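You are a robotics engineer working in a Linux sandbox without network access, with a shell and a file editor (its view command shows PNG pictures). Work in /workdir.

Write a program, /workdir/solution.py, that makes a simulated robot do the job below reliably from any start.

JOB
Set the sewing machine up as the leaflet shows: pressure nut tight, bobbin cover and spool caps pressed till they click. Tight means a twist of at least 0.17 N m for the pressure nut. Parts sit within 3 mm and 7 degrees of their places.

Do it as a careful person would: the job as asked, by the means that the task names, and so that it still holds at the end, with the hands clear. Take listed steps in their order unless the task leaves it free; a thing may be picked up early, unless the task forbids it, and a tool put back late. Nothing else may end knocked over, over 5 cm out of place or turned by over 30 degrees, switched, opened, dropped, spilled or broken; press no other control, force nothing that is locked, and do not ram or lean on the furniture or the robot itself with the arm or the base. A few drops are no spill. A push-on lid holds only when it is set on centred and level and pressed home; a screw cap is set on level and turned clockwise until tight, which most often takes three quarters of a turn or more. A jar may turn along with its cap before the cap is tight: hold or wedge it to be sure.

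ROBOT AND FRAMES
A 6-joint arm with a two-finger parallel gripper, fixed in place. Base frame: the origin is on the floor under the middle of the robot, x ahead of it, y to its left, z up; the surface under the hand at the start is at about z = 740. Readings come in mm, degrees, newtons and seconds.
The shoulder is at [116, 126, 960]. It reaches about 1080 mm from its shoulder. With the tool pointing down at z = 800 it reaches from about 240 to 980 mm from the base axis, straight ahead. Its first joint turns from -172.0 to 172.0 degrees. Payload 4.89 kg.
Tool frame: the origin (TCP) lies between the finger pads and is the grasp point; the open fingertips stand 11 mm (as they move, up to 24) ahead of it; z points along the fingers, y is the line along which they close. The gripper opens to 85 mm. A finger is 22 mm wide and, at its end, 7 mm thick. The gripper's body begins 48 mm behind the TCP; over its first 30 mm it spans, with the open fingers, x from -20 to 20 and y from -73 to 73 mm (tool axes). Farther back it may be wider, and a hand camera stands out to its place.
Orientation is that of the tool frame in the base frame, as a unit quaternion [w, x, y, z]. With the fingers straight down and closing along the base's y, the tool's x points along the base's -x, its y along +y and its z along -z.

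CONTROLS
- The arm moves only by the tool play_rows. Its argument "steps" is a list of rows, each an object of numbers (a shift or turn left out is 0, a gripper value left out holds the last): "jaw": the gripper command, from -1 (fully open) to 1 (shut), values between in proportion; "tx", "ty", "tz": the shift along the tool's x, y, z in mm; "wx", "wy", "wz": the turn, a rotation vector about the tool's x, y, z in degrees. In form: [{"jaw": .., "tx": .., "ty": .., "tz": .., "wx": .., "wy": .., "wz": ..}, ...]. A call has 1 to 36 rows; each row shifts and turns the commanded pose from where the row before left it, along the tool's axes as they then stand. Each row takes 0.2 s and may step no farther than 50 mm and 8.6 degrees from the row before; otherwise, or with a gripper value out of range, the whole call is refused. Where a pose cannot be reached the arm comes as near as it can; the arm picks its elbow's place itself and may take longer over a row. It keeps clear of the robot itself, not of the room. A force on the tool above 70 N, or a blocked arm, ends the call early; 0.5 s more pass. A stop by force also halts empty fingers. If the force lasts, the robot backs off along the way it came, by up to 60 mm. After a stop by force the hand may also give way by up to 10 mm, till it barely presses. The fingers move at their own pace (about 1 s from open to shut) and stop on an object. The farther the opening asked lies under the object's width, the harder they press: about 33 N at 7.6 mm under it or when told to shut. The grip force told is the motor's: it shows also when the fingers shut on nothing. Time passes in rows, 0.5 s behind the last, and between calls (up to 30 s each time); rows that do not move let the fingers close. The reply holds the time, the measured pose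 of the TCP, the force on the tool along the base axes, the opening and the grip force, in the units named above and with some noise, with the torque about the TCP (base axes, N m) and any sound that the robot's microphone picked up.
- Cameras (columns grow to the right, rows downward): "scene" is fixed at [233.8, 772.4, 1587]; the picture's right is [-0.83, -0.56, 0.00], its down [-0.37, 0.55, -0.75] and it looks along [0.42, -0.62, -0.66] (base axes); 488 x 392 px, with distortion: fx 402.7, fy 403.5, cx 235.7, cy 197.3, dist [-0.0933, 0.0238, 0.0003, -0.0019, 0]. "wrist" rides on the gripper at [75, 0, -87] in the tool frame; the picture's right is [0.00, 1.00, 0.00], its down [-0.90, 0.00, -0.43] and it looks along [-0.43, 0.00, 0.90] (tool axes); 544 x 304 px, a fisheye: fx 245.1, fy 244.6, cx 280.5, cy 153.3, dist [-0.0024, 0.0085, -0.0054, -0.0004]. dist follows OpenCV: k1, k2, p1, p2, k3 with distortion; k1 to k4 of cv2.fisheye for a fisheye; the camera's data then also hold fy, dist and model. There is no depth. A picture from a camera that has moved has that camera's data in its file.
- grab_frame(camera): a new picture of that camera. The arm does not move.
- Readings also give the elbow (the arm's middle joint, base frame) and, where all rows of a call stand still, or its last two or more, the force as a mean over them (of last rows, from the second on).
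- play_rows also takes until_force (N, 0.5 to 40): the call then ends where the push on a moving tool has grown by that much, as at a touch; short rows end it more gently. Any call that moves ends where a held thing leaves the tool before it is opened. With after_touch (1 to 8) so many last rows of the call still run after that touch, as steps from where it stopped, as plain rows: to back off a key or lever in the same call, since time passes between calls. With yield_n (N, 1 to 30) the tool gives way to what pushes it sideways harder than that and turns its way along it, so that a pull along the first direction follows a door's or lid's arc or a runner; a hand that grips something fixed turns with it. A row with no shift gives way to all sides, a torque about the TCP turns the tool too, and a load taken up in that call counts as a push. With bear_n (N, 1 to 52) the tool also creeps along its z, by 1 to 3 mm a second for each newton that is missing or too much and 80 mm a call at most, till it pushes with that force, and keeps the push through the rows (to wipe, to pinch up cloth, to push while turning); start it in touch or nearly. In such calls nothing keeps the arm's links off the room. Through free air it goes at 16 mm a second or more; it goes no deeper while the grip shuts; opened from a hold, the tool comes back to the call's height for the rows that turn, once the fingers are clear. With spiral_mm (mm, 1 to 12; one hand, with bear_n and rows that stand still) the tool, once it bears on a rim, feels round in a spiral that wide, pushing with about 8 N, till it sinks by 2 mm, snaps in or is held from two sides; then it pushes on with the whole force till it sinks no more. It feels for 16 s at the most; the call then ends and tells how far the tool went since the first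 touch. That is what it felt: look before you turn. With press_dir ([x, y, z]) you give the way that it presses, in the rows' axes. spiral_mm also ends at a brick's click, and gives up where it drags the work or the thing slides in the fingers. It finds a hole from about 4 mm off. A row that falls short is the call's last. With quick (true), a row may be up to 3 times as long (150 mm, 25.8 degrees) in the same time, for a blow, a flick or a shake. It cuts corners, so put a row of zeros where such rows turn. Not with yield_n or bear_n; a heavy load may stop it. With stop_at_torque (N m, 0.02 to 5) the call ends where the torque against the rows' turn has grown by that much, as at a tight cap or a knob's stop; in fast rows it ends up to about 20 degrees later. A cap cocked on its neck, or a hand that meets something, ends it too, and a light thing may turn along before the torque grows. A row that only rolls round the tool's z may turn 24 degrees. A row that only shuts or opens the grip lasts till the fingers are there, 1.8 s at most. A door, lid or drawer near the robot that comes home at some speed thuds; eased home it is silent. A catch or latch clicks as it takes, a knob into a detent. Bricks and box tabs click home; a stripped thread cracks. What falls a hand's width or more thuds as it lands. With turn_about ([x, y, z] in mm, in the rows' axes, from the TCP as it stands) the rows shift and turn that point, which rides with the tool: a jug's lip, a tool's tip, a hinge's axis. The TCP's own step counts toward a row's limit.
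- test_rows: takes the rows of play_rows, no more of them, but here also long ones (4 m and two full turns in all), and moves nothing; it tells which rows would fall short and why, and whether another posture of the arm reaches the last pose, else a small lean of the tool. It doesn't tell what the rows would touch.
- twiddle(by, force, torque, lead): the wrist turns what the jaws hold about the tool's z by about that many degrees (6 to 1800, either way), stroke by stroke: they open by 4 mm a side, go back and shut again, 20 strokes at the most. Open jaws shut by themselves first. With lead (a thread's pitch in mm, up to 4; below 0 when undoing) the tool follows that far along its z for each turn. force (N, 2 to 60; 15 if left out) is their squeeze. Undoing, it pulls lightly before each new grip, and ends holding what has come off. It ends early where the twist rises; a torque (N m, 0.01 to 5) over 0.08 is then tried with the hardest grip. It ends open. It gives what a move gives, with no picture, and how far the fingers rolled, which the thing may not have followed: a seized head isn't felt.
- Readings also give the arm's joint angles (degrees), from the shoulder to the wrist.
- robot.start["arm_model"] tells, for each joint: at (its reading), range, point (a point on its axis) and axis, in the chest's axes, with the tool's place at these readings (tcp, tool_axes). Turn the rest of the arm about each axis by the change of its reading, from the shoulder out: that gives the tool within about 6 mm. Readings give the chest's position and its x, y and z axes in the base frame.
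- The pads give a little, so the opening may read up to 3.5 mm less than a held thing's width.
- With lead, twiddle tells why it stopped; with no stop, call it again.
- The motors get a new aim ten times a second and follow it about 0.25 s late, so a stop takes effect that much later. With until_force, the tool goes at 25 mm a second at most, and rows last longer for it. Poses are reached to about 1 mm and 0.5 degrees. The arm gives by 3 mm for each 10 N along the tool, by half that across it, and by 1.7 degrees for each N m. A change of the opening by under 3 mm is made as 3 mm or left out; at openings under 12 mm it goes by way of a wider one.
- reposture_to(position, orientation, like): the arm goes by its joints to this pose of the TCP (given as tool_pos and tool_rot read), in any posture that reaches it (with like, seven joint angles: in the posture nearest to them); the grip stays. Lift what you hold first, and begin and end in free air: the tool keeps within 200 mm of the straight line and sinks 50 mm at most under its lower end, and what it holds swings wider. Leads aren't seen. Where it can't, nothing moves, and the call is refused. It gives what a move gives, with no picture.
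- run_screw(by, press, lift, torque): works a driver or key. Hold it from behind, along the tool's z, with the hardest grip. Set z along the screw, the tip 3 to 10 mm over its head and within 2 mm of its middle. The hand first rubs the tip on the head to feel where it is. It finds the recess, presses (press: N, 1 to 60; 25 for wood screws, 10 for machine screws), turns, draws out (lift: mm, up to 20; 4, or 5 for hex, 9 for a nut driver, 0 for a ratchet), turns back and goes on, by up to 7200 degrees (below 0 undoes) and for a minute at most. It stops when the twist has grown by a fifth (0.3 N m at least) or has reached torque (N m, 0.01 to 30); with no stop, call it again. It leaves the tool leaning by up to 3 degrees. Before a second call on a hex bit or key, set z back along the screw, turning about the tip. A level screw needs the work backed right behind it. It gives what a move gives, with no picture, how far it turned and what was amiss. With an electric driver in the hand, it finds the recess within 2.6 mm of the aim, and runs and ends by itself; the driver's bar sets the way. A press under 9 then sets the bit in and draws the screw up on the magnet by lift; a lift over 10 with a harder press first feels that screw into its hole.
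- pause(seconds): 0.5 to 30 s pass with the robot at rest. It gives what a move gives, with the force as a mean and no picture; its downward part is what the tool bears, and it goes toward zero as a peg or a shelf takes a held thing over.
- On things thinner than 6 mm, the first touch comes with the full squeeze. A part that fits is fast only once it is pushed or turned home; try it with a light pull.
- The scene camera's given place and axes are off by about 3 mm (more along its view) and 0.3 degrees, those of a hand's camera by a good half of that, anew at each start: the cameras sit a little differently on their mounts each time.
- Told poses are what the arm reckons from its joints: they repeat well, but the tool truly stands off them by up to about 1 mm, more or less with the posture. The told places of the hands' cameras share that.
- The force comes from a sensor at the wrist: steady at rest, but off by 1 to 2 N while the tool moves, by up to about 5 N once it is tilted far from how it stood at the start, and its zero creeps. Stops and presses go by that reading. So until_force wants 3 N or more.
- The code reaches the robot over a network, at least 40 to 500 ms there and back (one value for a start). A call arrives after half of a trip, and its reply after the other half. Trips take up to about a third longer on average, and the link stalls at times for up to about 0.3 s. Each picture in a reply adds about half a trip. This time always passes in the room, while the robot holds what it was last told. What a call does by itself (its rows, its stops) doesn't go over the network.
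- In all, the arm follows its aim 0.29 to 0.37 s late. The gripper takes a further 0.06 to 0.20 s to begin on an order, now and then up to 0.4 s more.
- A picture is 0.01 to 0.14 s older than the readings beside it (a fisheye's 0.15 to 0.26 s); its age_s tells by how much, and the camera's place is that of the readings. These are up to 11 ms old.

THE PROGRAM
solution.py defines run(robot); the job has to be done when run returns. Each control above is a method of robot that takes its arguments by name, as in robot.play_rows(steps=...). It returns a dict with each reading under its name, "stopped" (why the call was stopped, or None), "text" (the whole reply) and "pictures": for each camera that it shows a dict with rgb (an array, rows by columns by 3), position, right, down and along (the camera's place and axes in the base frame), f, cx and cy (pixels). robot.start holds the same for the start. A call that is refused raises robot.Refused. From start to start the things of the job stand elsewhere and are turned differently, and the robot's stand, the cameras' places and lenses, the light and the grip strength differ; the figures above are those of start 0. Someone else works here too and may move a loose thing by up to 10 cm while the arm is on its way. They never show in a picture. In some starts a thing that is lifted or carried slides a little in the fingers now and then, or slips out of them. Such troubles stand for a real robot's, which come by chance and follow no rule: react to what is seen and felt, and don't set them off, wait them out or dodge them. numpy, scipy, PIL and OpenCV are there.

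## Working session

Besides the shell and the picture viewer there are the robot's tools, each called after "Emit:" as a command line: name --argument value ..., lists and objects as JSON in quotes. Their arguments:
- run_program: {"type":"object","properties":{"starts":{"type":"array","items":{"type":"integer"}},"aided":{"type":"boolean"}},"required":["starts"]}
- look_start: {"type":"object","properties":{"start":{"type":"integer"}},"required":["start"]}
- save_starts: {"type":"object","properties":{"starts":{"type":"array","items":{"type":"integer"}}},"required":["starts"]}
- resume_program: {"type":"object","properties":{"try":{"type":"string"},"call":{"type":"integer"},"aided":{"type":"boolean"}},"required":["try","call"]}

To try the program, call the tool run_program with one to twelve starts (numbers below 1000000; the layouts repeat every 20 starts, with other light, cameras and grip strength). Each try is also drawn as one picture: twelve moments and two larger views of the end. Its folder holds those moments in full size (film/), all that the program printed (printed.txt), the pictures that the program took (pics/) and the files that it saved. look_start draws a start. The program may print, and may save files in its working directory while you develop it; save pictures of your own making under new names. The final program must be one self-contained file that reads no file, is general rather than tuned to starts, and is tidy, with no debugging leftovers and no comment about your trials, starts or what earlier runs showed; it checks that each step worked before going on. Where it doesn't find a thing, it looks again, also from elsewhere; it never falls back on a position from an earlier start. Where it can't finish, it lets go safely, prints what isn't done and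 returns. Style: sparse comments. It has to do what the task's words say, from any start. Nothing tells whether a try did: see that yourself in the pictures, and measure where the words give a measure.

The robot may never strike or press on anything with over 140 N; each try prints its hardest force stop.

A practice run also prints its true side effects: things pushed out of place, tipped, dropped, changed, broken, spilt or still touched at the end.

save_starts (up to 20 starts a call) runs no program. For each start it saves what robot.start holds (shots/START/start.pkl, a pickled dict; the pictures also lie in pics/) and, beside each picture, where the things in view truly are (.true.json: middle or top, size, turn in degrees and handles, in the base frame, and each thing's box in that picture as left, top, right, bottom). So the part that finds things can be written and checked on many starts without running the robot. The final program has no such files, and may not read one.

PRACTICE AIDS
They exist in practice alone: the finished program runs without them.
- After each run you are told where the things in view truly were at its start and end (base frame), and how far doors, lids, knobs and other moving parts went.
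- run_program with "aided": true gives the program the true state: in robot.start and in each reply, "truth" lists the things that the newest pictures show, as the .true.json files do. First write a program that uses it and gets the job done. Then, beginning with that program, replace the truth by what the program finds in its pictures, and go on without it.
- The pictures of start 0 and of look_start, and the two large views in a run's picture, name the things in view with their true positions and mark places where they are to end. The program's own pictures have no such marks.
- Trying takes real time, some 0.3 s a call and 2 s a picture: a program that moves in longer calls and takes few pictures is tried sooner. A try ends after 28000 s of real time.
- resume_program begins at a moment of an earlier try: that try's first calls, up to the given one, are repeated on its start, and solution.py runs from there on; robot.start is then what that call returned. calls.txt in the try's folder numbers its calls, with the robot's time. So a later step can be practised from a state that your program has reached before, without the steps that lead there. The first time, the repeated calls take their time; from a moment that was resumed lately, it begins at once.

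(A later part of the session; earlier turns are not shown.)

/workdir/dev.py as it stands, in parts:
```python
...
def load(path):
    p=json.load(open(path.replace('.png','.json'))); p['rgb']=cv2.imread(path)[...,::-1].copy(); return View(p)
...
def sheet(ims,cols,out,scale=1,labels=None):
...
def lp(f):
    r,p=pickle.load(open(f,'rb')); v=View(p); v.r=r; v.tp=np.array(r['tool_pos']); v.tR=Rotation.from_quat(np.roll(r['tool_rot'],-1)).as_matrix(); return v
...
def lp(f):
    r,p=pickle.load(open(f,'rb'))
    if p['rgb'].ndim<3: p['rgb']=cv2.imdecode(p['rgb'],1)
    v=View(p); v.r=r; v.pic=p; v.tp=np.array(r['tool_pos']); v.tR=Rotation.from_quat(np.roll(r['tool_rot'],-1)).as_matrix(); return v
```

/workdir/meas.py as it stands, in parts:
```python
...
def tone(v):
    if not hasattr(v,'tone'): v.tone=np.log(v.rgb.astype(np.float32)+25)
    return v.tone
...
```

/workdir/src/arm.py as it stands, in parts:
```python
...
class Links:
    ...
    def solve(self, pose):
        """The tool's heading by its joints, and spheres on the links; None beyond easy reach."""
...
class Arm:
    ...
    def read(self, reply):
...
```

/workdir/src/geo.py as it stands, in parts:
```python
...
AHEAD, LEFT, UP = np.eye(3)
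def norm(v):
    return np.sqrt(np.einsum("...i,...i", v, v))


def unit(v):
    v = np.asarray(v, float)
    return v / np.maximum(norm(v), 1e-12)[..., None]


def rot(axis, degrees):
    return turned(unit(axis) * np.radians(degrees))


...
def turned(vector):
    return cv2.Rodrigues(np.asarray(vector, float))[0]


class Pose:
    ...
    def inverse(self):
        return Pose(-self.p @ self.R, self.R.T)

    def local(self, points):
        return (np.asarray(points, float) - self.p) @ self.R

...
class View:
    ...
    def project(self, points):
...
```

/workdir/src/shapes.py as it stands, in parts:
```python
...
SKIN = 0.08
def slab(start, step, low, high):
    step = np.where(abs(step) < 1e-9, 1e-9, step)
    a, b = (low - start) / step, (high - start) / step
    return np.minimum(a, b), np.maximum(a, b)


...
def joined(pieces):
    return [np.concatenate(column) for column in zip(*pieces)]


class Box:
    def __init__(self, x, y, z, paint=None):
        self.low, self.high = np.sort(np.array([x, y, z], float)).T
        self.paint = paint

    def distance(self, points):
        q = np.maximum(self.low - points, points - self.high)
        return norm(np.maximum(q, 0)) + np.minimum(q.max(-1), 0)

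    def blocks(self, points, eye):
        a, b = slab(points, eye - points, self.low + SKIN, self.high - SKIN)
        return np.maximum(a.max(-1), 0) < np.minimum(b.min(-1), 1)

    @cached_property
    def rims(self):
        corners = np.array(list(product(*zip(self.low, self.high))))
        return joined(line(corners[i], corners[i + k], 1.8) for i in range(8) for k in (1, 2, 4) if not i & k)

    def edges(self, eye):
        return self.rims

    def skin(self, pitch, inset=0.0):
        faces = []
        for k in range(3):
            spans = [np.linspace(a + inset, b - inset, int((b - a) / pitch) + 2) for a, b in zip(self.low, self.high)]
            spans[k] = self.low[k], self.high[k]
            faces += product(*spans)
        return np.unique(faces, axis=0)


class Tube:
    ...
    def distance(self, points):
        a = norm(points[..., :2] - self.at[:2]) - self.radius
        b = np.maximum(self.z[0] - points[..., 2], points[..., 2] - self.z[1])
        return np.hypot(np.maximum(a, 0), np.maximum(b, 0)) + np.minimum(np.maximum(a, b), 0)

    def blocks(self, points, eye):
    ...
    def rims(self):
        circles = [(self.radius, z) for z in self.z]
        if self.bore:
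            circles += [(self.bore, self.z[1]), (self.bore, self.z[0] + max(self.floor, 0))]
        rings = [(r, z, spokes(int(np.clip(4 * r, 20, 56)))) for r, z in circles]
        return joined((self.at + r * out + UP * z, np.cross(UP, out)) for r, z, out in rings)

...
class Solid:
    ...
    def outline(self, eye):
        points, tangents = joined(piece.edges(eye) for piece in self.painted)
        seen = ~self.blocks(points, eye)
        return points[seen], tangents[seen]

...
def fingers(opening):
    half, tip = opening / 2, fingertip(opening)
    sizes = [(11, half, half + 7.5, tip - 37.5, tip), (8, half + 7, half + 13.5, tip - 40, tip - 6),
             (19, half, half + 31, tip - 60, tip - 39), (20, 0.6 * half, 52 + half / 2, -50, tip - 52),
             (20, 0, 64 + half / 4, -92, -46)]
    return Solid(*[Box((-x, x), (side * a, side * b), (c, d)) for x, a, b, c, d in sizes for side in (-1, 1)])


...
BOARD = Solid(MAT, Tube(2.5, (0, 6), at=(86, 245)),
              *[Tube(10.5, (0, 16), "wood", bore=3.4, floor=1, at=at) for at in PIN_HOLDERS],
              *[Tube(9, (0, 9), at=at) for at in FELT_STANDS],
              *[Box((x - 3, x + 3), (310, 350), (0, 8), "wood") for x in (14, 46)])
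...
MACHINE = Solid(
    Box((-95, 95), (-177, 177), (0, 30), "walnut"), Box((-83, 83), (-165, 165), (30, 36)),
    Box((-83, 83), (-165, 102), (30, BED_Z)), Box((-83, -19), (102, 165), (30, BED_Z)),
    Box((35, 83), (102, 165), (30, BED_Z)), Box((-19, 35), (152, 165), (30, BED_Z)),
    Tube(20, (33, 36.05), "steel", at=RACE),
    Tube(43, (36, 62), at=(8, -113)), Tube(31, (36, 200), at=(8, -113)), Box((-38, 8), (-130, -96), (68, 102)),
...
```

View /workdir/v/a.png

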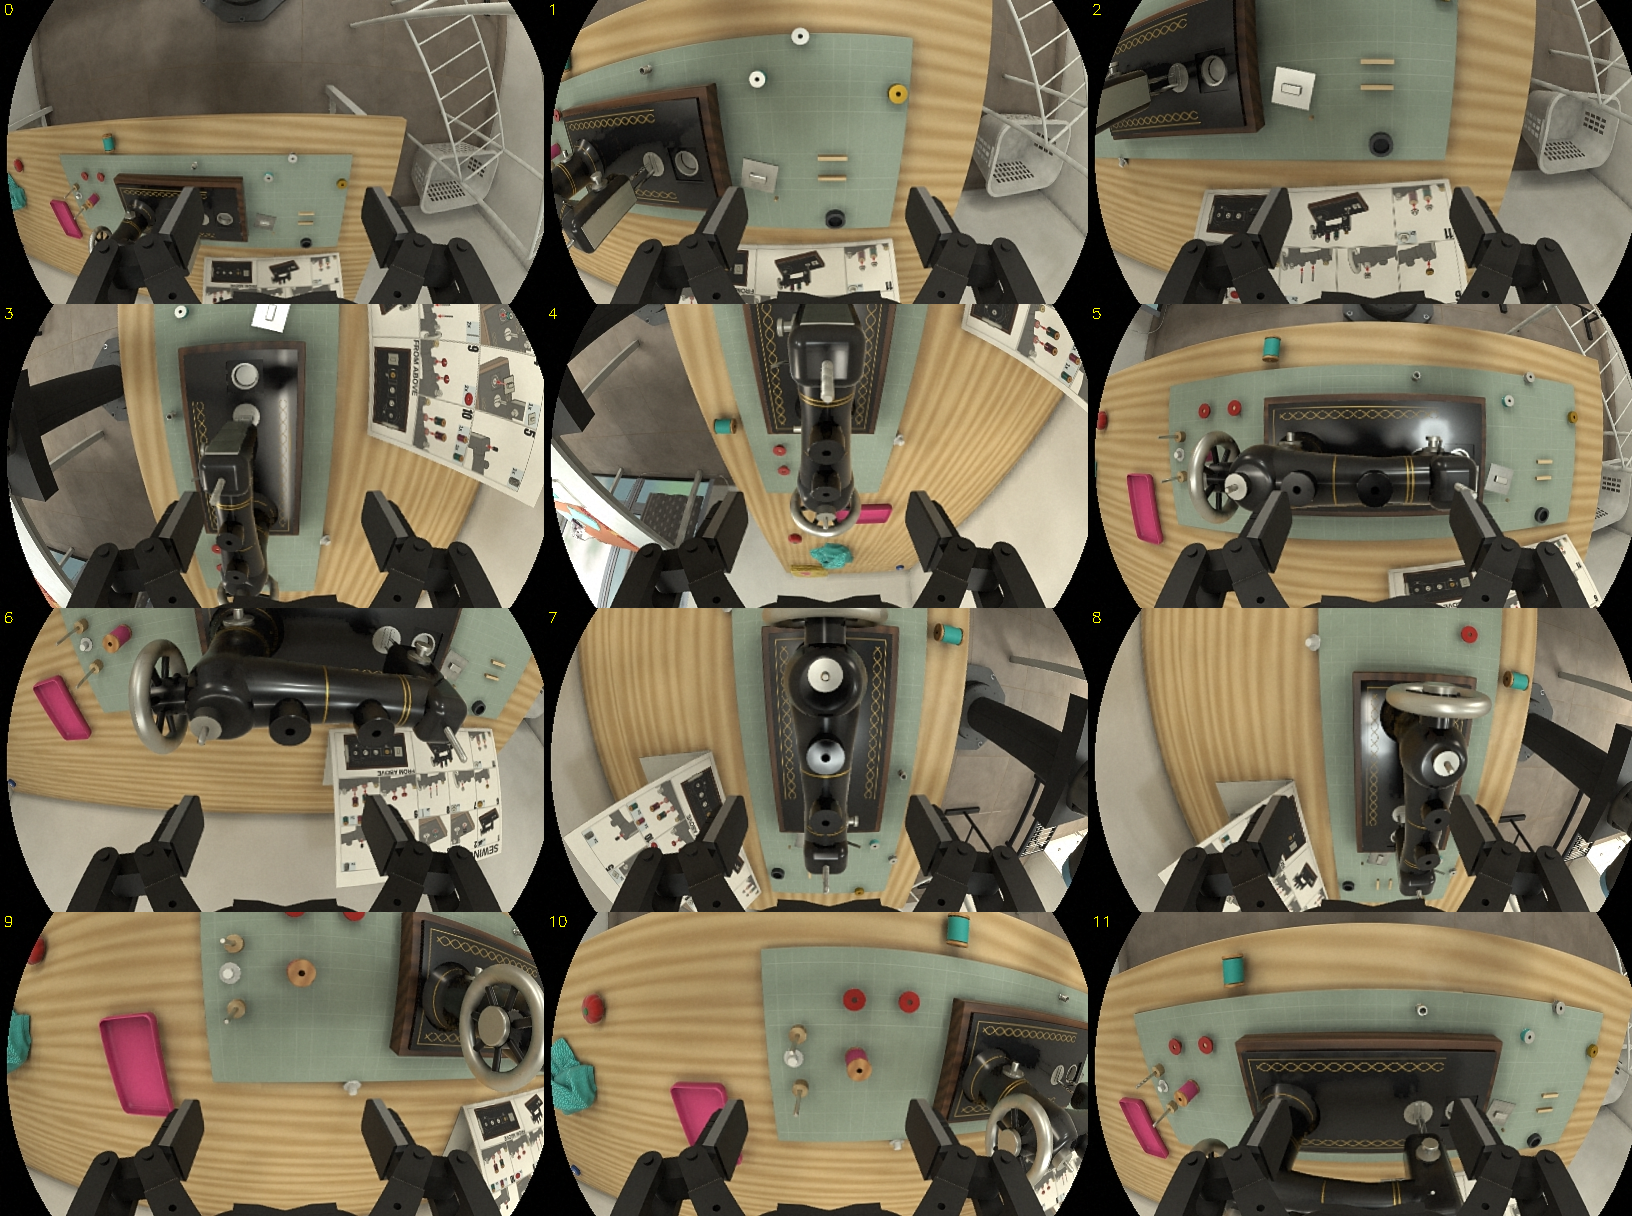

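```bash
cd /workdir
cat >> dev.py <<'EOF'
RUNS=sorted(glob.glob('/workdir/runs/009_start*')+glob.glob('/workdir/runs/011_start*'))
def st(r): return pickle.load(open(r+'/start.pkl','rb'))
def pics(r): return [lp(f) for f in sorted(glob.glob(r+'/s[0-9]*.pkl'))]
EOF
python3 -c "
from dev import *
sheet([lp(r+'/s001.pkl').rgb[:250,60:460] for r in RUNS],4,'v/a.png',1,[r[-2:] for r in RUNS])"
```

```text
(no output)
```

View /workdir/v/a.png

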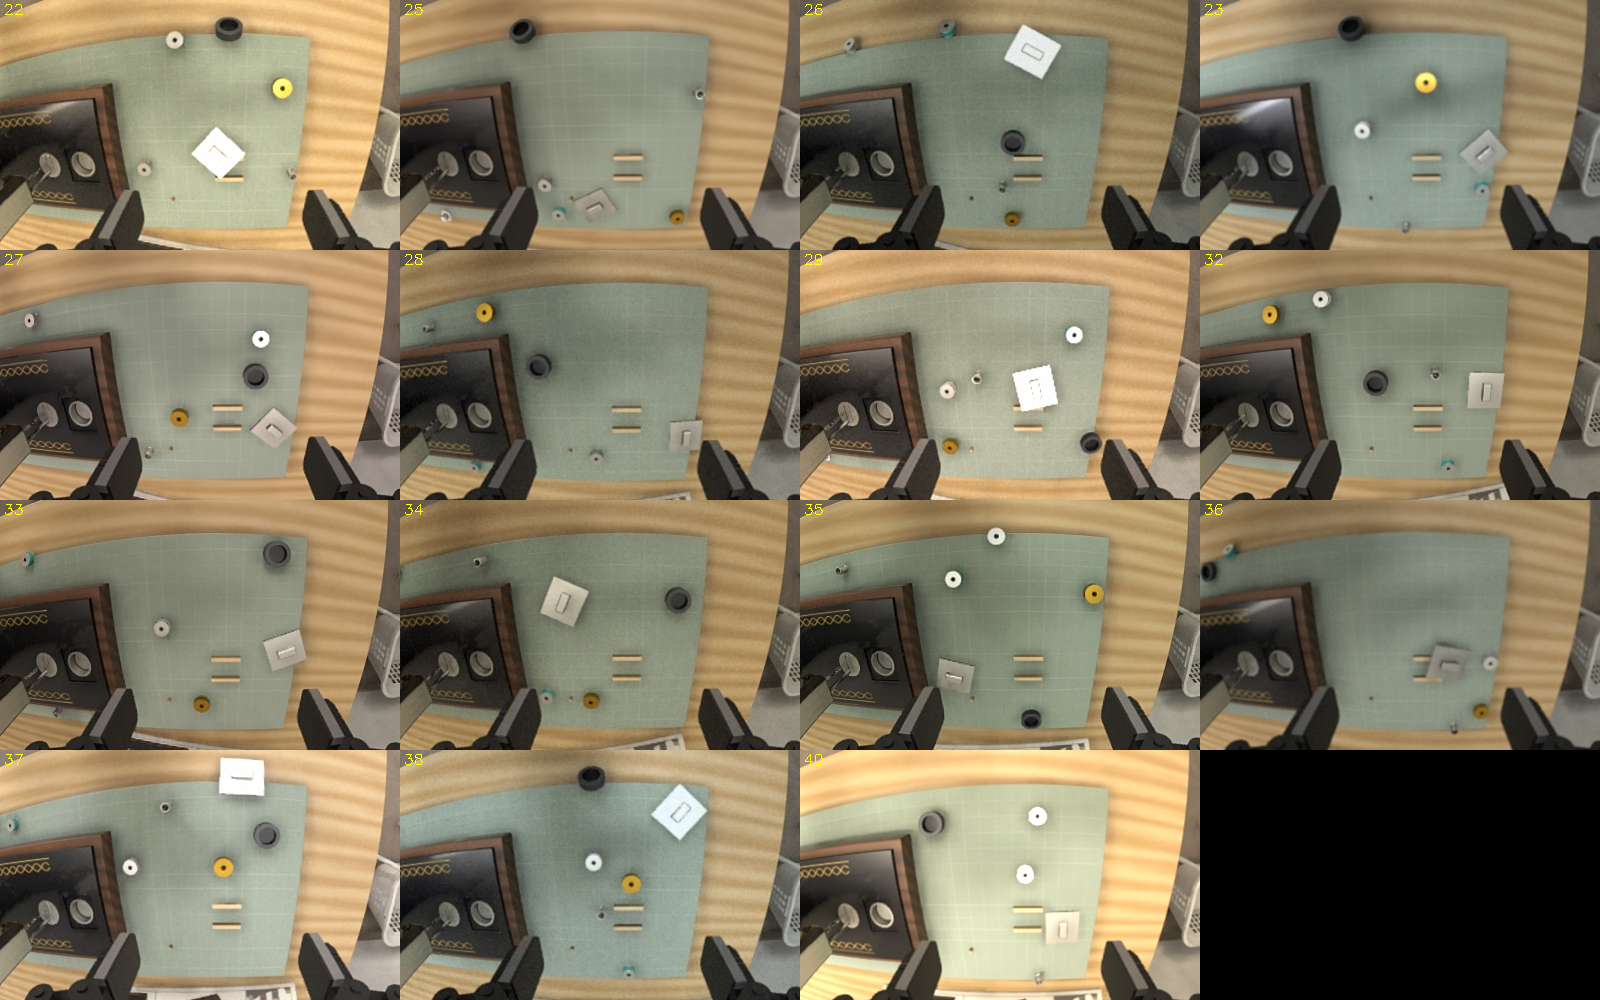

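```bash
cd /workdir; cat >> dev.py <<'EOF'
def partlist(r):
    f=r+'/log.txt' if os.path.exists(r+'/log.txt') else r+'/printed.txt'
    out=[]
    for l in open(f):
        if l.startswith('PART'):
            a,b=l.split('|'); a=a.split(); out.append((int(a[1]),' '.join(a[2:]),np.array(b.split(),float)))
    return out
def crop(v,p,half,im=None):
    c=v.project(p); im=v.rgb if im is None else im
    k=im.shape[0]/v.rgb.shape[0]
    return cv2.getRectSubPix(im,(int(2*half*k),)*2,(float(round(c[0])*k),float(round(c[1])*k)))
EOF
python3 -c "
from dev import *
names=['bobbin case','full bobbin','empty bobbin','bobbin cover','presser spring','pressure nut','spool pin','spool felt','teal spool','pink spool','spool cap']
R=[r for r in RUNS if r[-2:] not in ('23','33')]
ims=[]
for nm in names:
    for r in R:
        L=[x for x in partlist(r) if x[1]==nm]
        n,_,p=L[0]; ims.append(crop(lp(r+'/s%03d.pkl'%n),p,40 if 'cover' in nm or 'pin' in nm else 32)); ims[-1]=cv2.resize(ims[-1],(128,128),interpolation=cv2.INTER_CUBIC)
sheet(ims,len(R),'v/a.png')"
```

```text
(no output)
```

View /workdir/v/a.png

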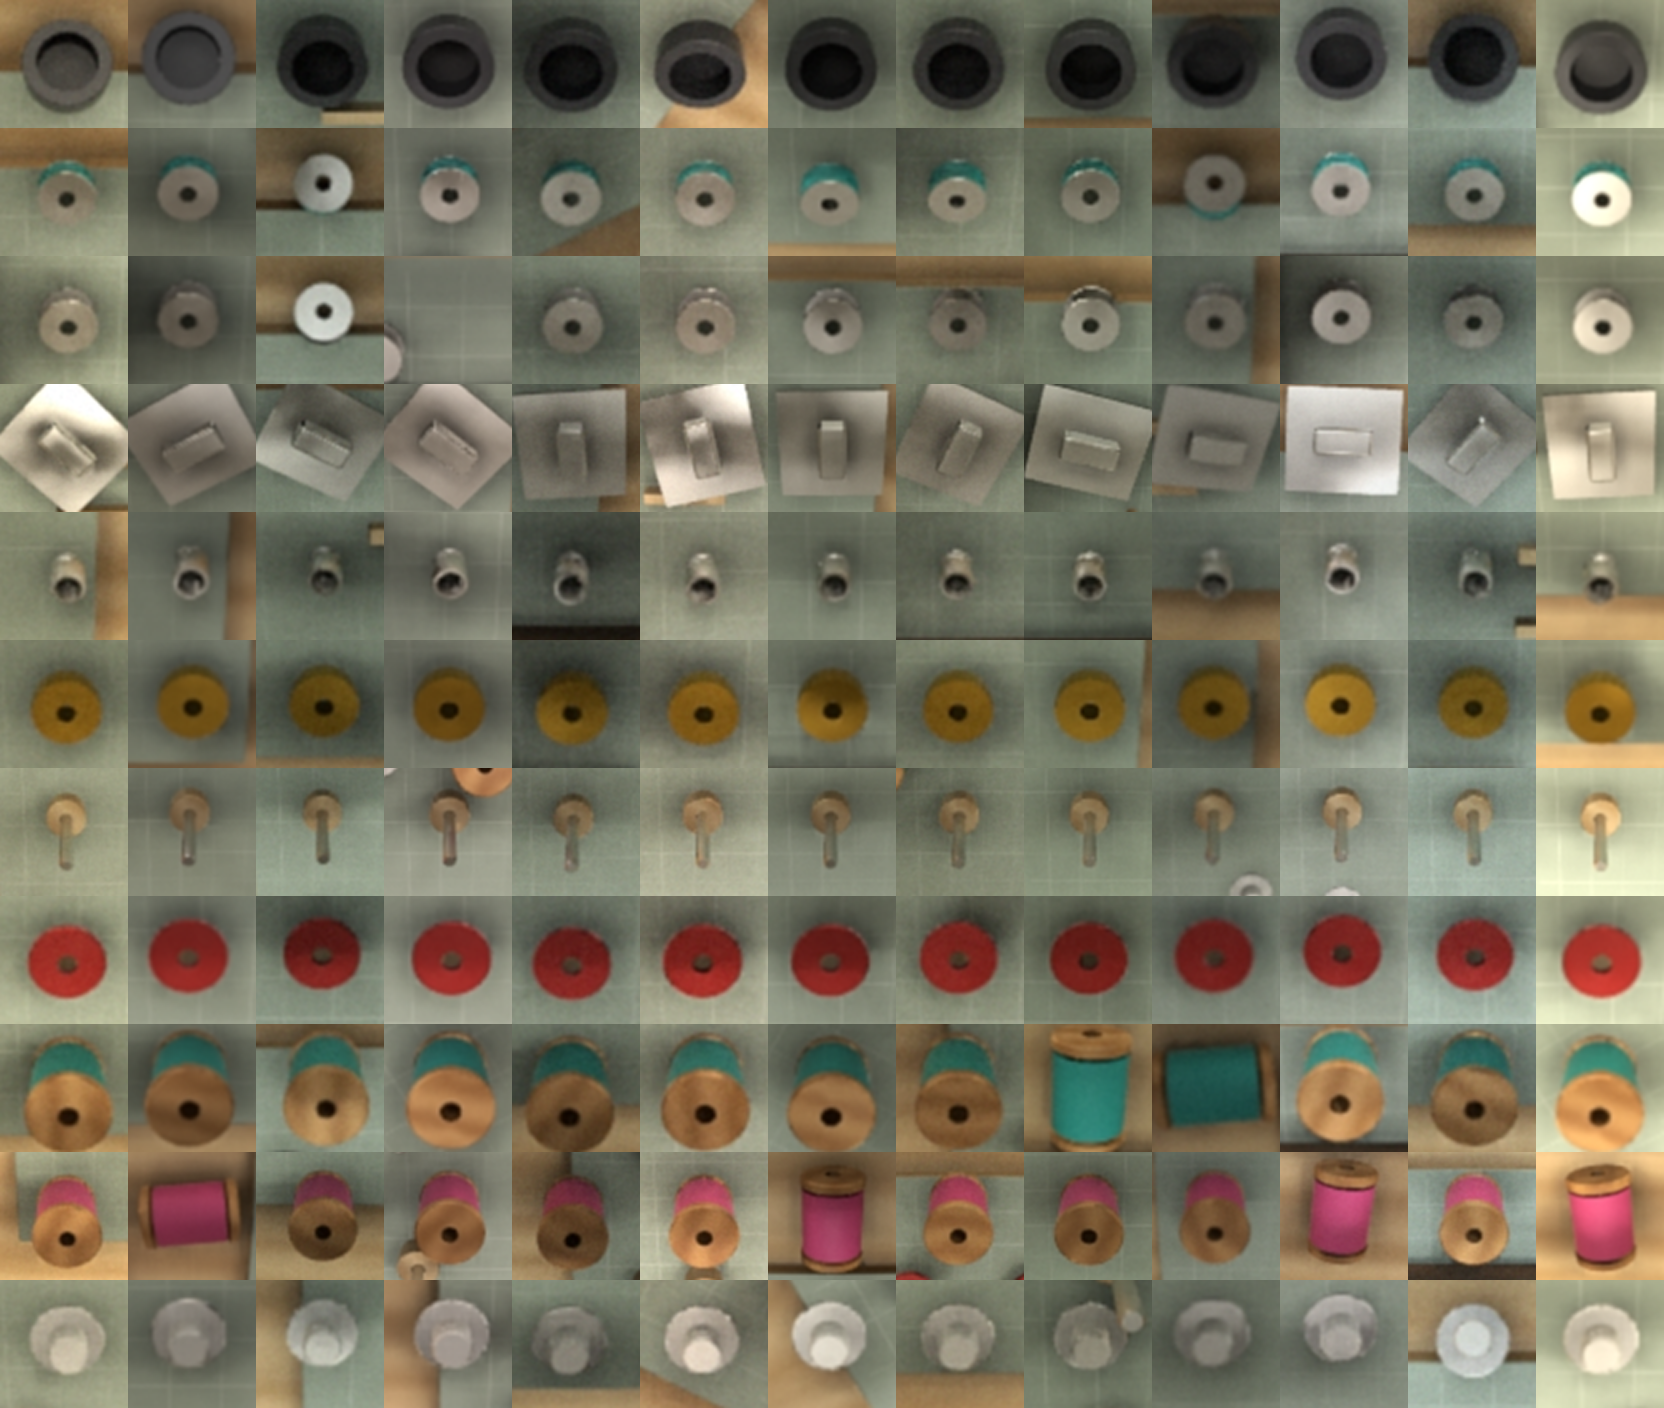

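```bash
cd /workdir
python3 - <<'EOF'
s=open('src/shapes.py').read()
a=s.index("    def blocks(self, points, eye):\n        a, b = slab"); b=s.index("    @cached_property\n    def rims(self):\n        corners")
s=s[:a]+'''    def hit(self, eye, rays):
        a, b = slab(eye[:, None], rays.T, self.low[:, None] + SKIN, self.high[:, None] - SKIN)
        enter = a.max(0)
        return np.where((0 < enter) & (enter < b.min(0)), enter, np.inf)

'''+s[b:]
a=s.index("    def blocks(self, points, eye):\n        p, d ="); b=s.index("    @cached_property\n    def rims(self):\n        circles")
s=s[:a]+'''    def hit(self, eye, rays):
        x, y, z = eye - self.at
        square = np.maximum(rays[:, 0] ** 2 + rays[:, 1] ** 2, 1e-9)
        middle = -(x * rays[:, 0] + y * rays[:, 1]) / square

        def span(radius, low, high):
            half = np.sqrt(np.maximum(middle ** 2 - (x * x + y * y - radius ** 2) / square, 0))
            a, b = slab(z, rays[:, 2], low, high)
            return np.maximum(a, middle - half), np.minimum(b, middle + half)

        enter, leave = span(self.radius - SKIN, self.z[0] + SKIN, self.z[1] - SKIN)
        if self.bore:
            a, b = span(self.bore + SKIN, self.z[0] + self.floor - SKIN, self.z[1] + 1)
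            enter = np.where((a <= enter) & (enter < b), b, enter)
        return np.where((0 < enter) & (enter < leave), enter, np.inf)

'''+s[b:]
s=s.replace('''    def blocks(self, points, eye):
        return np.any([piece.blocks(points, eye) for piece in self.pieces], 0)
''','''    def hit(self, eye, rays):
        """How many ray lengths from the eye each ray meets the solid."""
        return np.min([piece.hit(eye, rays) for piece in self.pieces], 0)
''').replace("seen = ~self.blocks(points, eye)","seen = self.hit(eye, points - eye) > 1")
open('src/shapes.py','w').write(s)
s=open('src/arm.py').read()
open('src/arm.py','w').write(s[:s.index("\n\nMOUNT =")])
EOF
cat > src/vision.py <<'EOF'


# ---------------------------------------------------------------- seeing

MOUNT = Pose((75, 0, -87), rot(LEFT, -25.5) @ rot(UP, 90))
# From log red, green and blue to brightness, red against green, and green against blue.
OPPONENTS = np.float32([[0.3, 0.55, 0.15], [1, -1, 0], [0, 1, -1]])


def sample(image, pixels):
    grid = np.float32(pixels).reshape(-1, pixels.shape[-2], 2) if pixels.size else np.zeros((1, 1, 2), np.float32)
    values = cv2.remap(image, grid, None, cv2.INTER_LINEAR, borderMode=cv2.BORDER_REPLICATE)
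    return np.resize(values, pixels.shape[:-1] + image.shape[2:])


class Picture(View):
    def __init__(self, pic):
        super().__init__(pic)
        self.told = Pose(self.pos, self.axes)
        self.tone = np.log(cv2.GaussianBlur(np.float32(self.rgb), (0, 0), 0.6) + 20) @ OPPONENTS.T
        hue = cv2.GaussianBlur(self.tone[..., 1:], (0, 0), 0.8)
        self.contrast = np.dstack([self.tone[..., 0], hue * np.float32([2, 1.2])])
        rows, columns = np.mgrid[:self.rgb.shape[0], :self.rgb.shape[1]]
        self.pixels = np.dstack([columns, rows])[::2, ::2] + 0.5
        self.hide([])

    def correct(self, correction):
        camera = self.told @ correction
        self.pos, self.axes = camera.p, camera.R

    def hide(self, things):
        """Note how far the camera sees at each pixel, given the solids in its way and their poses."""
        depth = np.where(norm((self.pixels - self.centre) / self.focal) < 1.06, 5000.0, 0)
        depth[[0, -1]] = depth[:, [0, -1]] = 0
        rays = self.rays(self.pixels).reshape(-1, 3)
        for solid, pose in things:
            depth = np.minimum(depth, solid.hit(pose.local(self.pos), rays @ pose.R).reshape(depth.shape))
        self.depth = cv2.erode(np.float32(depth), np.ones((3, 3)))

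    def sees(self, points, pixels):
        column, row = np.moveaxis(np.clip((pixels + 0.5) / 2, 0, np.array(self.depth.shape[::-1]) - 1).astype(int), -1, 0)
        return norm(points - self.pos) < self.depth[row, column] + 6

    @cached_property
    def grain(self):
        """The direction of the edge at each pixel as a doubled angle, fading where there is none."""
        dx, dy = [cv2.Scharr(self.contrast, -1, k, 1 - k, scale=1 / 32) for k in (1, 0)]
        xx, yy, xy = (dx * dx).sum(2), (dy * dy).sum(2), (dx * dy).sum(2)
        scale = 0.7 * (xx + yy) + 0.5 * cv2.GaussianBlur(xx + yy, (0, 0), 1.5) + 0.025 ** 2
        return np.dstack([xx - yy, 2 * xy]) / scale[..., None]


class Trace:
    """A solid's visible edges as they fall in one picture."""

    def __init__(self, view, solid, pose):
        points, tangents = solid.outline(pose.local(view.pos))
        points, tangents = pose(points), tangents @ pose.R.T
        seen = view.sees(points, view.project(points))
        self.view, self.points, self.tangents, self.share = view, points[seen], tangents[seen], seen.mean()
        across = unit(np.cross(self.points - view.pos, self.tangents))
        self.pixels, ahead, aside = view.project([self.points, self.points + self.tangents / 10, self.points + across / 10])
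        self.normals = unit((ahead - self.pixels)[:, ::-1] * [1, -1])
        self.pull = across * 10 * ((aside - self.pixels) * self.normals).sum(1, keepdims=True)

    def slopes(self, frame):
        """Pixels across the edge for each mm of shift and degree of turn in the frame."""
        return np.hstack([self.pull @ frame.R, np.radians(np.cross(self.points - frame.p, self.pull)) @ frame.R])

    def steps(self, reach):
        """The clearest colour steps across each edge point: their offsets and weights."""
        offsets = np.arange(-reach - 1, reach + 1.1, 0.5)
        profile = sample(self.view.contrast, self.pixels[:, None] + offsets[:, None] * self.normals[:, None])
        rise = ndimage.gaussian_filter1d(norm(profile[:, 2:] - profile[:, :-2]), 0.8, axis=1)
        before, peak, after = rise[:, :-2], rise[:, 1:-1], rise[:, 2:]
        weight = np.where((peak > before) & (peak >= after), peak ** 2 / (peak ** 2 + 0.05 ** 2), 0)
        weight *= np.sqrt(peak / (ndimage.maximum_filter1d(peak, 13, axis=1) + 1e-6))
        where = offsets[2:-2] + np.clip(0.25 * (after - before) / np.maximum(2 * peak - before - after, 1e-6), -1, 1)
        best = np.argsort(-weight, 1)[:, :4]
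        return np.take_along_axis(where, best, 1), np.take_along_axis(weight, best, 1)


def matches(offsets, weights, expected, blur):
    likely = weights * np.exp(-0.5 * ((offsets - expected[:, None]) / blur) ** 2) + 1e-12
    total = likely.sum(1)
    return (likely * offsets).sum(1) / total, total / (total + 0.25)


def adjust(slopes, offsets, weights, leeway, so_far, reach):
    """The change of the unknowns that brings the edges onto the steps, within their leeway."""
    change = np.zeros(len(leeway))
    stiffness = 1 / np.square(leeway)
    for blur in np.geomspace(reach / 2, max(reach / 6, 0.6), 7):
        goal, trust = matches(offsets, weights, slopes @ change, blur)
        weighted = slopes.T * trust / (1 + blur ** 2)
        change = np.linalg.solve(weighted @ slopes + np.diag(stiffness), weighted @ goal - stiffness * so_far)
    return change


def nudge(change):
    return Pose(change[:3], turned(np.radians(change[3:])))


def fit(views, solid, pose, leeway, reaches=(4, 2), frame=None):
    """Fit a pose to the pictures' edges; leeway is in mm and degrees along and about the frame's axes."""
    frame = frame or Pose(pose.p)
    body, so_far = frame.inverse @ pose, np.zeros(6)
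    for reach in reaches:
        traces = [Trace(view, solid, frame @ body) for view in views]
        change = adjust(*joined((trace.slopes(frame), *trace.steps(reach)) for trace in traces), leeway, so_far, reach)
        frame, so_far = frame @ nudge(change), so_far + change
    return frame @ body


def calibrate(views, board, machine):
    """Fit the hand camera's seat on its mount together with the poses of the board and the machine."""
    poses, so_far = [Pose(), board, machine], np.zeros(18)
    leeway = [3, 3, 4, 0.3, 0.3, 0.3] + 2 * [20, 20, 5, 0.002, 0.002, 3]
    for reach in 10, 6, 4, 2, 2:
        rows = []
        for view, (k, solid) in product(views, ((1, BOARD), (2, MACHINE))):
            trace = Trace(view, solid, poses[k])
            slopes = np.zeros((len(trace.points), 3, 6))
            slopes[:, 0], slopes[:, k] = -trace.slopes(Pose(view.pos, view.axes)), trace.slopes(poses[k])
            rows.append((slopes.reshape(-1, 18), *trace.steps(reach)))
        change = adjust(*joined(rows), leeway, so_far, reach)
        poses, so_far = [pose @ nudge(part) for pose, part in zip(poses, change.reshape(3, 6))], so_far + change
        for view in views:
            view.correct(poses[0])
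            if reach == 6:
                view.hide([(fingers(view.opening), view.tool), (MACHINE, poses[2])])
    return poses
EOF
cat > mods.py <<'EOF'
from dev import *
for m in ('geo','shapes','vision'):
    exec(compile(open(f'/workdir/src/{m}.py').read(),m+'.py','exec'))
def P(f):
    v0=lp(f); v=Picture(v0.pic); v.r=v0.r; v.tool=v.told@MOUNT.inverse; v.opening=min(round(v0.r['grip_width']),85); return v
def true_board(r):
    for f in sorted(glob.glob(r+'/s[0-9]*.pkl')):
        for t in pickle.load(open(f,'rb'))[0]['truth'] or []:
            if t['name']=='sewing machine board': return Pose([*t['centre'][:2],750],rot(UP,t['yaw']+90))
def yaw(p): return np.degrees(np.arctan2(p.R[1,0],p.R[0,0]))
def vec(p): return np.r_[p.p,Rotation.from_matrix(p.R).as_rotvec(degrees=True)]
def overlay(v,things,k=3):
    im=cv2.resize((255*(v.rgb/255.)**.7).astype(np.uint8),None,fx=k,fy=k,interpolation=cv2.INTER_CUBIC)
    for s,p in things:
        for q in Trace(v,s,p).pixels:
            q=np.round((q+.5)*k-.5).astype(int)
            if 0<=q[0]<im.shape[1] and 0<=q[1]<im.shape[0]: im[q[1]:q[1]+1+(k>3),q[0]:q[0]+1+(k>3)]=(255,0,255)
    return im
EOF
cat > cal.py <<'EOF'
from mods import *
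import time
out={}
for r in RUNS:
    t0=time.time()
    B=true_board(r); vs=[P(r+'/s%03d.pkl'%n) for n in range(1,12)]
    for v in vs: v.hide([(fingers(85),v.tool),(MACHINE,B)])
    c,b,m=calibrate(vs,B,B); out[r]=[(p.p,p.R) for p in (c,b,m)]
    print(r[-2:],vec(c),vec(B.inverse@b)[[0,1,2,5]],vec(b.inverse@m)[[0,1,2,5]],round(time.time()-t0,1))
pickle.dump(out,open('cal.pkl','wb'))
sheet([overlay(vs[i],[(BOARD,b),(MACHINE,m)])[:750,300:1300] for i in (1,4,5,6)],2,'v/a.png')
EOF
export OMP_NUM_THREADS=1 OPENBLAS_NUM_THREADS=1; python3 cal.py
```

```text
22 [-0.99 -0.76 -0.24 -0.1   0.03  0.2 ] [ 0.72  0.02 -1.25 -0.03] [-0.69  0.11  0.89 -0.01] 2.5
25 [ 1.06  1.18  2.23 -0.06 -0.01 -0.15] [ 0.06 -0.44 -0.88  0.07] [-0.13  0.2   0.85  0.01] 2.3
26 [-1.39  1.3  -1.93 -0.01  0.11 -0.1 ] [ 0.12  0.59 -1.81  0.03] [-0.47 -0.16  1.13 -0.02] 2.3
23 [ 0.44  2.34 -0.7  -0.02  0.03  0.25] [ 1.51 -1.11 -0.99 -0.03] [-0.5   0.01  0.67 -0.04] 2.3
27 [-1.21  1.36  1.59  0.03  0.19  0.13] [ 0.85  0.14 -1.16 -0.02] [-0.6  -0.06  1.06 -0.04] 2.3
28 [ 2.08 -0.17  1.85  0.03  0.09  0.  ] [ 0.28  0.78 -0.85  0.03] [-0.48  0.26  0.91 -0.01] 2.4
29 [-0.27  0.09  1.01 -0.05  0.29 -0.04] [ 0.4  -0.21 -1.21  0.02] [-0.18  0.01  1.09 -0.03] 2.4
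32 [ 0.4  -0.23 -0.73  0.02  0.12  0.13] [-0.25  0.15 -0.67  0.  ] [-0.45  0.03  0.84 -0.01] 2.5
33 [ 1.6   0.45  0.54 -0.02  0.22 -0.18] [ 0.43 -0.02 -0.11  0.  ] [-0.36  0.13  0.89 -0.03] 2.5
34 [ 0.68 -0.63 -1.28 -0.34  0.06  0.18] [ 0.31 -0.07 -1.49 -0.04] [-0.26  0.16  1.01  0.02] 2.5
35 [-1.1   1.05 -1.89  0.07  0.12  0.1 ] [ 0.82 -0.08 -1.23 -0.01] [-0.24  0.04  0.94  0.02] 2.5
36 [ 0.38  1.84  1.1   0.11  0.09 -0.04] [ 0.74 -0.19 -0.39 -0.  ] [-0.34 -0.01  0.6   0.03] 2.6
37 [ 1.28  2.79 -1.44 -0.17 -0.01  0.01] [ 0.62 -0.15 -1.11 -0.  ] [-0.15  0.22  1.13 -0.04] 2.5
38 [-0.53  1.44 -2.67 -0.04 -0.01  0.22] [-0.    0.08 -0.51 -0.03] [-0.53 -0.04  1.08 -0.01] 2.5
40 [ 0.09 -1.17  0.33 -0.2   0.06  0.03] [ 0.55  0.76 -1.02 -0.03] [-0.52  0.01  0.74 -0.05] 2.5
```

```bash
cd /workdir
cat >> mods.py <<'EOF'
def dims(solid,obs,minn=60):
    """per-edge shifts that the pictures ask for"""
    G={}
    for v,p in obs:
        t=Trace(v,solid,p)
        if not len(t.points): continue
        o,w=t.steps(3); g,tr=matches(o,w,np.zeros(len(o)),1.3)
        q=p.local(t.points); tg=t.tangents@p.R; pl=t.pull@p.R
        for k,pc in enumerate(solid.painted):
            on=np.flatnonzero(abs(pc.distance(q))<1e-4 if isinstance(pc,Box) else pc.distance(q)<1e-4)
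            for i in on:
                if isinstance(pc,Box):
                    a=[j for j in range(3) if abs(tg[i,j])<1e-6]
                    if len(a)<2: continue
                    key=(k,*[f"{'xyz'[j]}={q[i,j]+1e-6:.1f}" for j in a]); J=pl[i,a]
                else:
                    d=(q[i]-pc.at)*[1,1,0]; side=abs(tg[i,2])>.5
                    key=(k,f"r={norm(d)+1e-6:.1f}",'side' if side else f"z={q[i,2]+1e-6:.1f}"); J=[pl[i]@unit(d),pl[i,2],pl[i,0],pl[i,1]]
                G.setdefault(key,[]).append([*J,g[i],tr[i]])
    for key in sorted(G):
        A=np.array(G[key]); J,g,w=A[:,:-2],A[:,-2],A[:,-1]
        if len(A)<minn: continue
        x=np.linalg.solve(J.T*w@J+3*np.eye(J.shape[1]),J.T*w@g)
        print('  ',*key,len(A),x,'trust %.2f rms %.2f'%(w.mean(),np.sqrt(w@(g-J@x)**2/w.sum())))
def calibrated(r,ns):
    c,b,m=[Pose(*x) for x in pickle.load(open('/workdir/cal.pkl','rb'))[r]]
    vs=[P(r+'/s%03d.pkl'%n) for n in ns]
    for v in vs: v.correct(c); v.hide([(fingers(v.opening),v.tool),(MACHINE,m)])
    return vs,b,m
EOF
cat > t.py <<'EOF'
from mods import *
D=[calibrated(r,range(1,12)) for r in RUNS[::2]]
dims(BOARD,[(v,b) for vs,b,m in D for v in vs],300)
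dims(MACHINE,[(v,m) for vs,b,m in D for v in vs],300)
EOF
export OMP_NUM_THREADS=1 OPENBLAS_NUM_THREADS=1; python3 t.py
```

```text
   0 x=-150.0 z=-10.0 400 [1.07 0.16] trust 0.73 rms 0.45
   0 x=-150.0 z=0.0 2070 [-0.07  0.04] trust 0.75 rms 0.31
   0 x=11.0 z=0.0 880 [0.25 1.41] trust 0.68 rms 0.52
   0 x=150.0 z=0.0 2124 [-0.7   0.24] trust 0.76 rms 0.25
   0 x=43.0 z=0.0 882 [0.99 0.05] trust 0.77 rms 0.31
   0 y=-430.0 z=0.0 1439 [ 0.31 -0.08] trust 0.75 rms 0.27
   0 y=430.0 z=0.0 1644 [-0.57  0.79] trust 0.75 rms 0.29
   1 r=10.5 side 569 [ 0.19  0.    0.02 -0.19] trust 0.78 rms 0.33
   1 r=10.5 z=0.0 653 [-0.29  0.32  0.03 -0.02] trust 0.79 rms 0.20
   1 r=10.5 z=16.0 1143 [ 0.42 -0.83  0.05 -0.05] trust 0.76 rms 0.33
   1 r=3.4 z=16.0 500 [-0.07  0.06  0.13 -0.16] trust 0.73 rms 0.37
   2 r=10.5 side 625 [ 0.18 -0.   -0.21  0.17] trust 0.77 rms 0.39
   2 r=10.5 z=0.0 689 [-0.15  0.72  0.13 -0.21] trust 0.77 rms 0.35
   2 r=10.5 z=16.0 1335 [ 0.42 -0.45  0.01 -0.01] trust 0.75 rms 0.37
   2 r=3.4 z=16.0 640 [-0.32  0.25  0.07 -0.04] trust 0.72 rms 0.38
   3 x=11.0 z=0.0 880 [0.25 1.41] trust 0.68 rms 0.52
   3 x=11.0 z=8.0 881 [-0.3  -0.24] trust 0.71 rms 0.46
   3 x=17.0 z=8.0 880 [-0.1  -0.12] trust 0.71 rms 0.39
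   4 x=43.0 z=0.0 882 [0.99 0.05] trust 0.77 rms 0.31
   4 x=43.0 z=8.0 880 [-0.1  -0.49] trust 0.80 rms 0.20
   4 x=49.0 z=8.0 880 [ 0.07 -0.71] trust 0.75 rms 0.35
   0 x=-95.0 z=30.0 2362 [ 0.11 -0.74] trust 0.76 rms 0.52
   0 x=95.0 z=30.0 2180 [ 0.17 -0.7 ] trust 0.79 rms 0.28
   0 y=-177.0 z=0.0 429 [0.98 0.61] trust 0.76 rms 0.24
   0 y=-177.0 z=30.0 1641 [0.23 0.71] trust 0.77 rms 0.44
   0 y=177.0 z=30.0 1698 [-0.35  0.79] trust 0.77 rms 0.31
   1 r=20.0 z=36.1 1555 [ 0.03 -0.25  0.07 -0.14] trust 0.80 rms 0.26
   2 r=3.0 side 986 [ 0.1   0.    0.02 -0.05] trust 0.76 rms 0.52
   2 r=3.0 z=212.0 341 [-0.17  0.3  -0.06 -0.06] trust 0.78 rms 0.35
   2 r=3.0 z=245.0 524 [-0.13 -0.12 -0.1  -0.16] trust 0.69 rms 0.72
   3 r=13.5 z=221.0 2563 [-0.15 -0.19  0.02 -0.08] trust 0.74 rms 0.57
   3 r=3.2 z=221.0 960 [-0.48  0.31  0.07 -0.03] trust 0.77 rms 0.38
   4 r=13.5 z=221.0 2017 [-0.02 -0.3  -0.04  0.09] trust 0.76 rms 0.48
   4 r=3.2 z=221.0 800 [-0.62  0.22  0.04  0.09] trust 0.76 rms 0.36
   5 r=11.2 z=217.0 1521 [0.29 0.14 0.02 0.14] trust 0.77 rms 0.42
```

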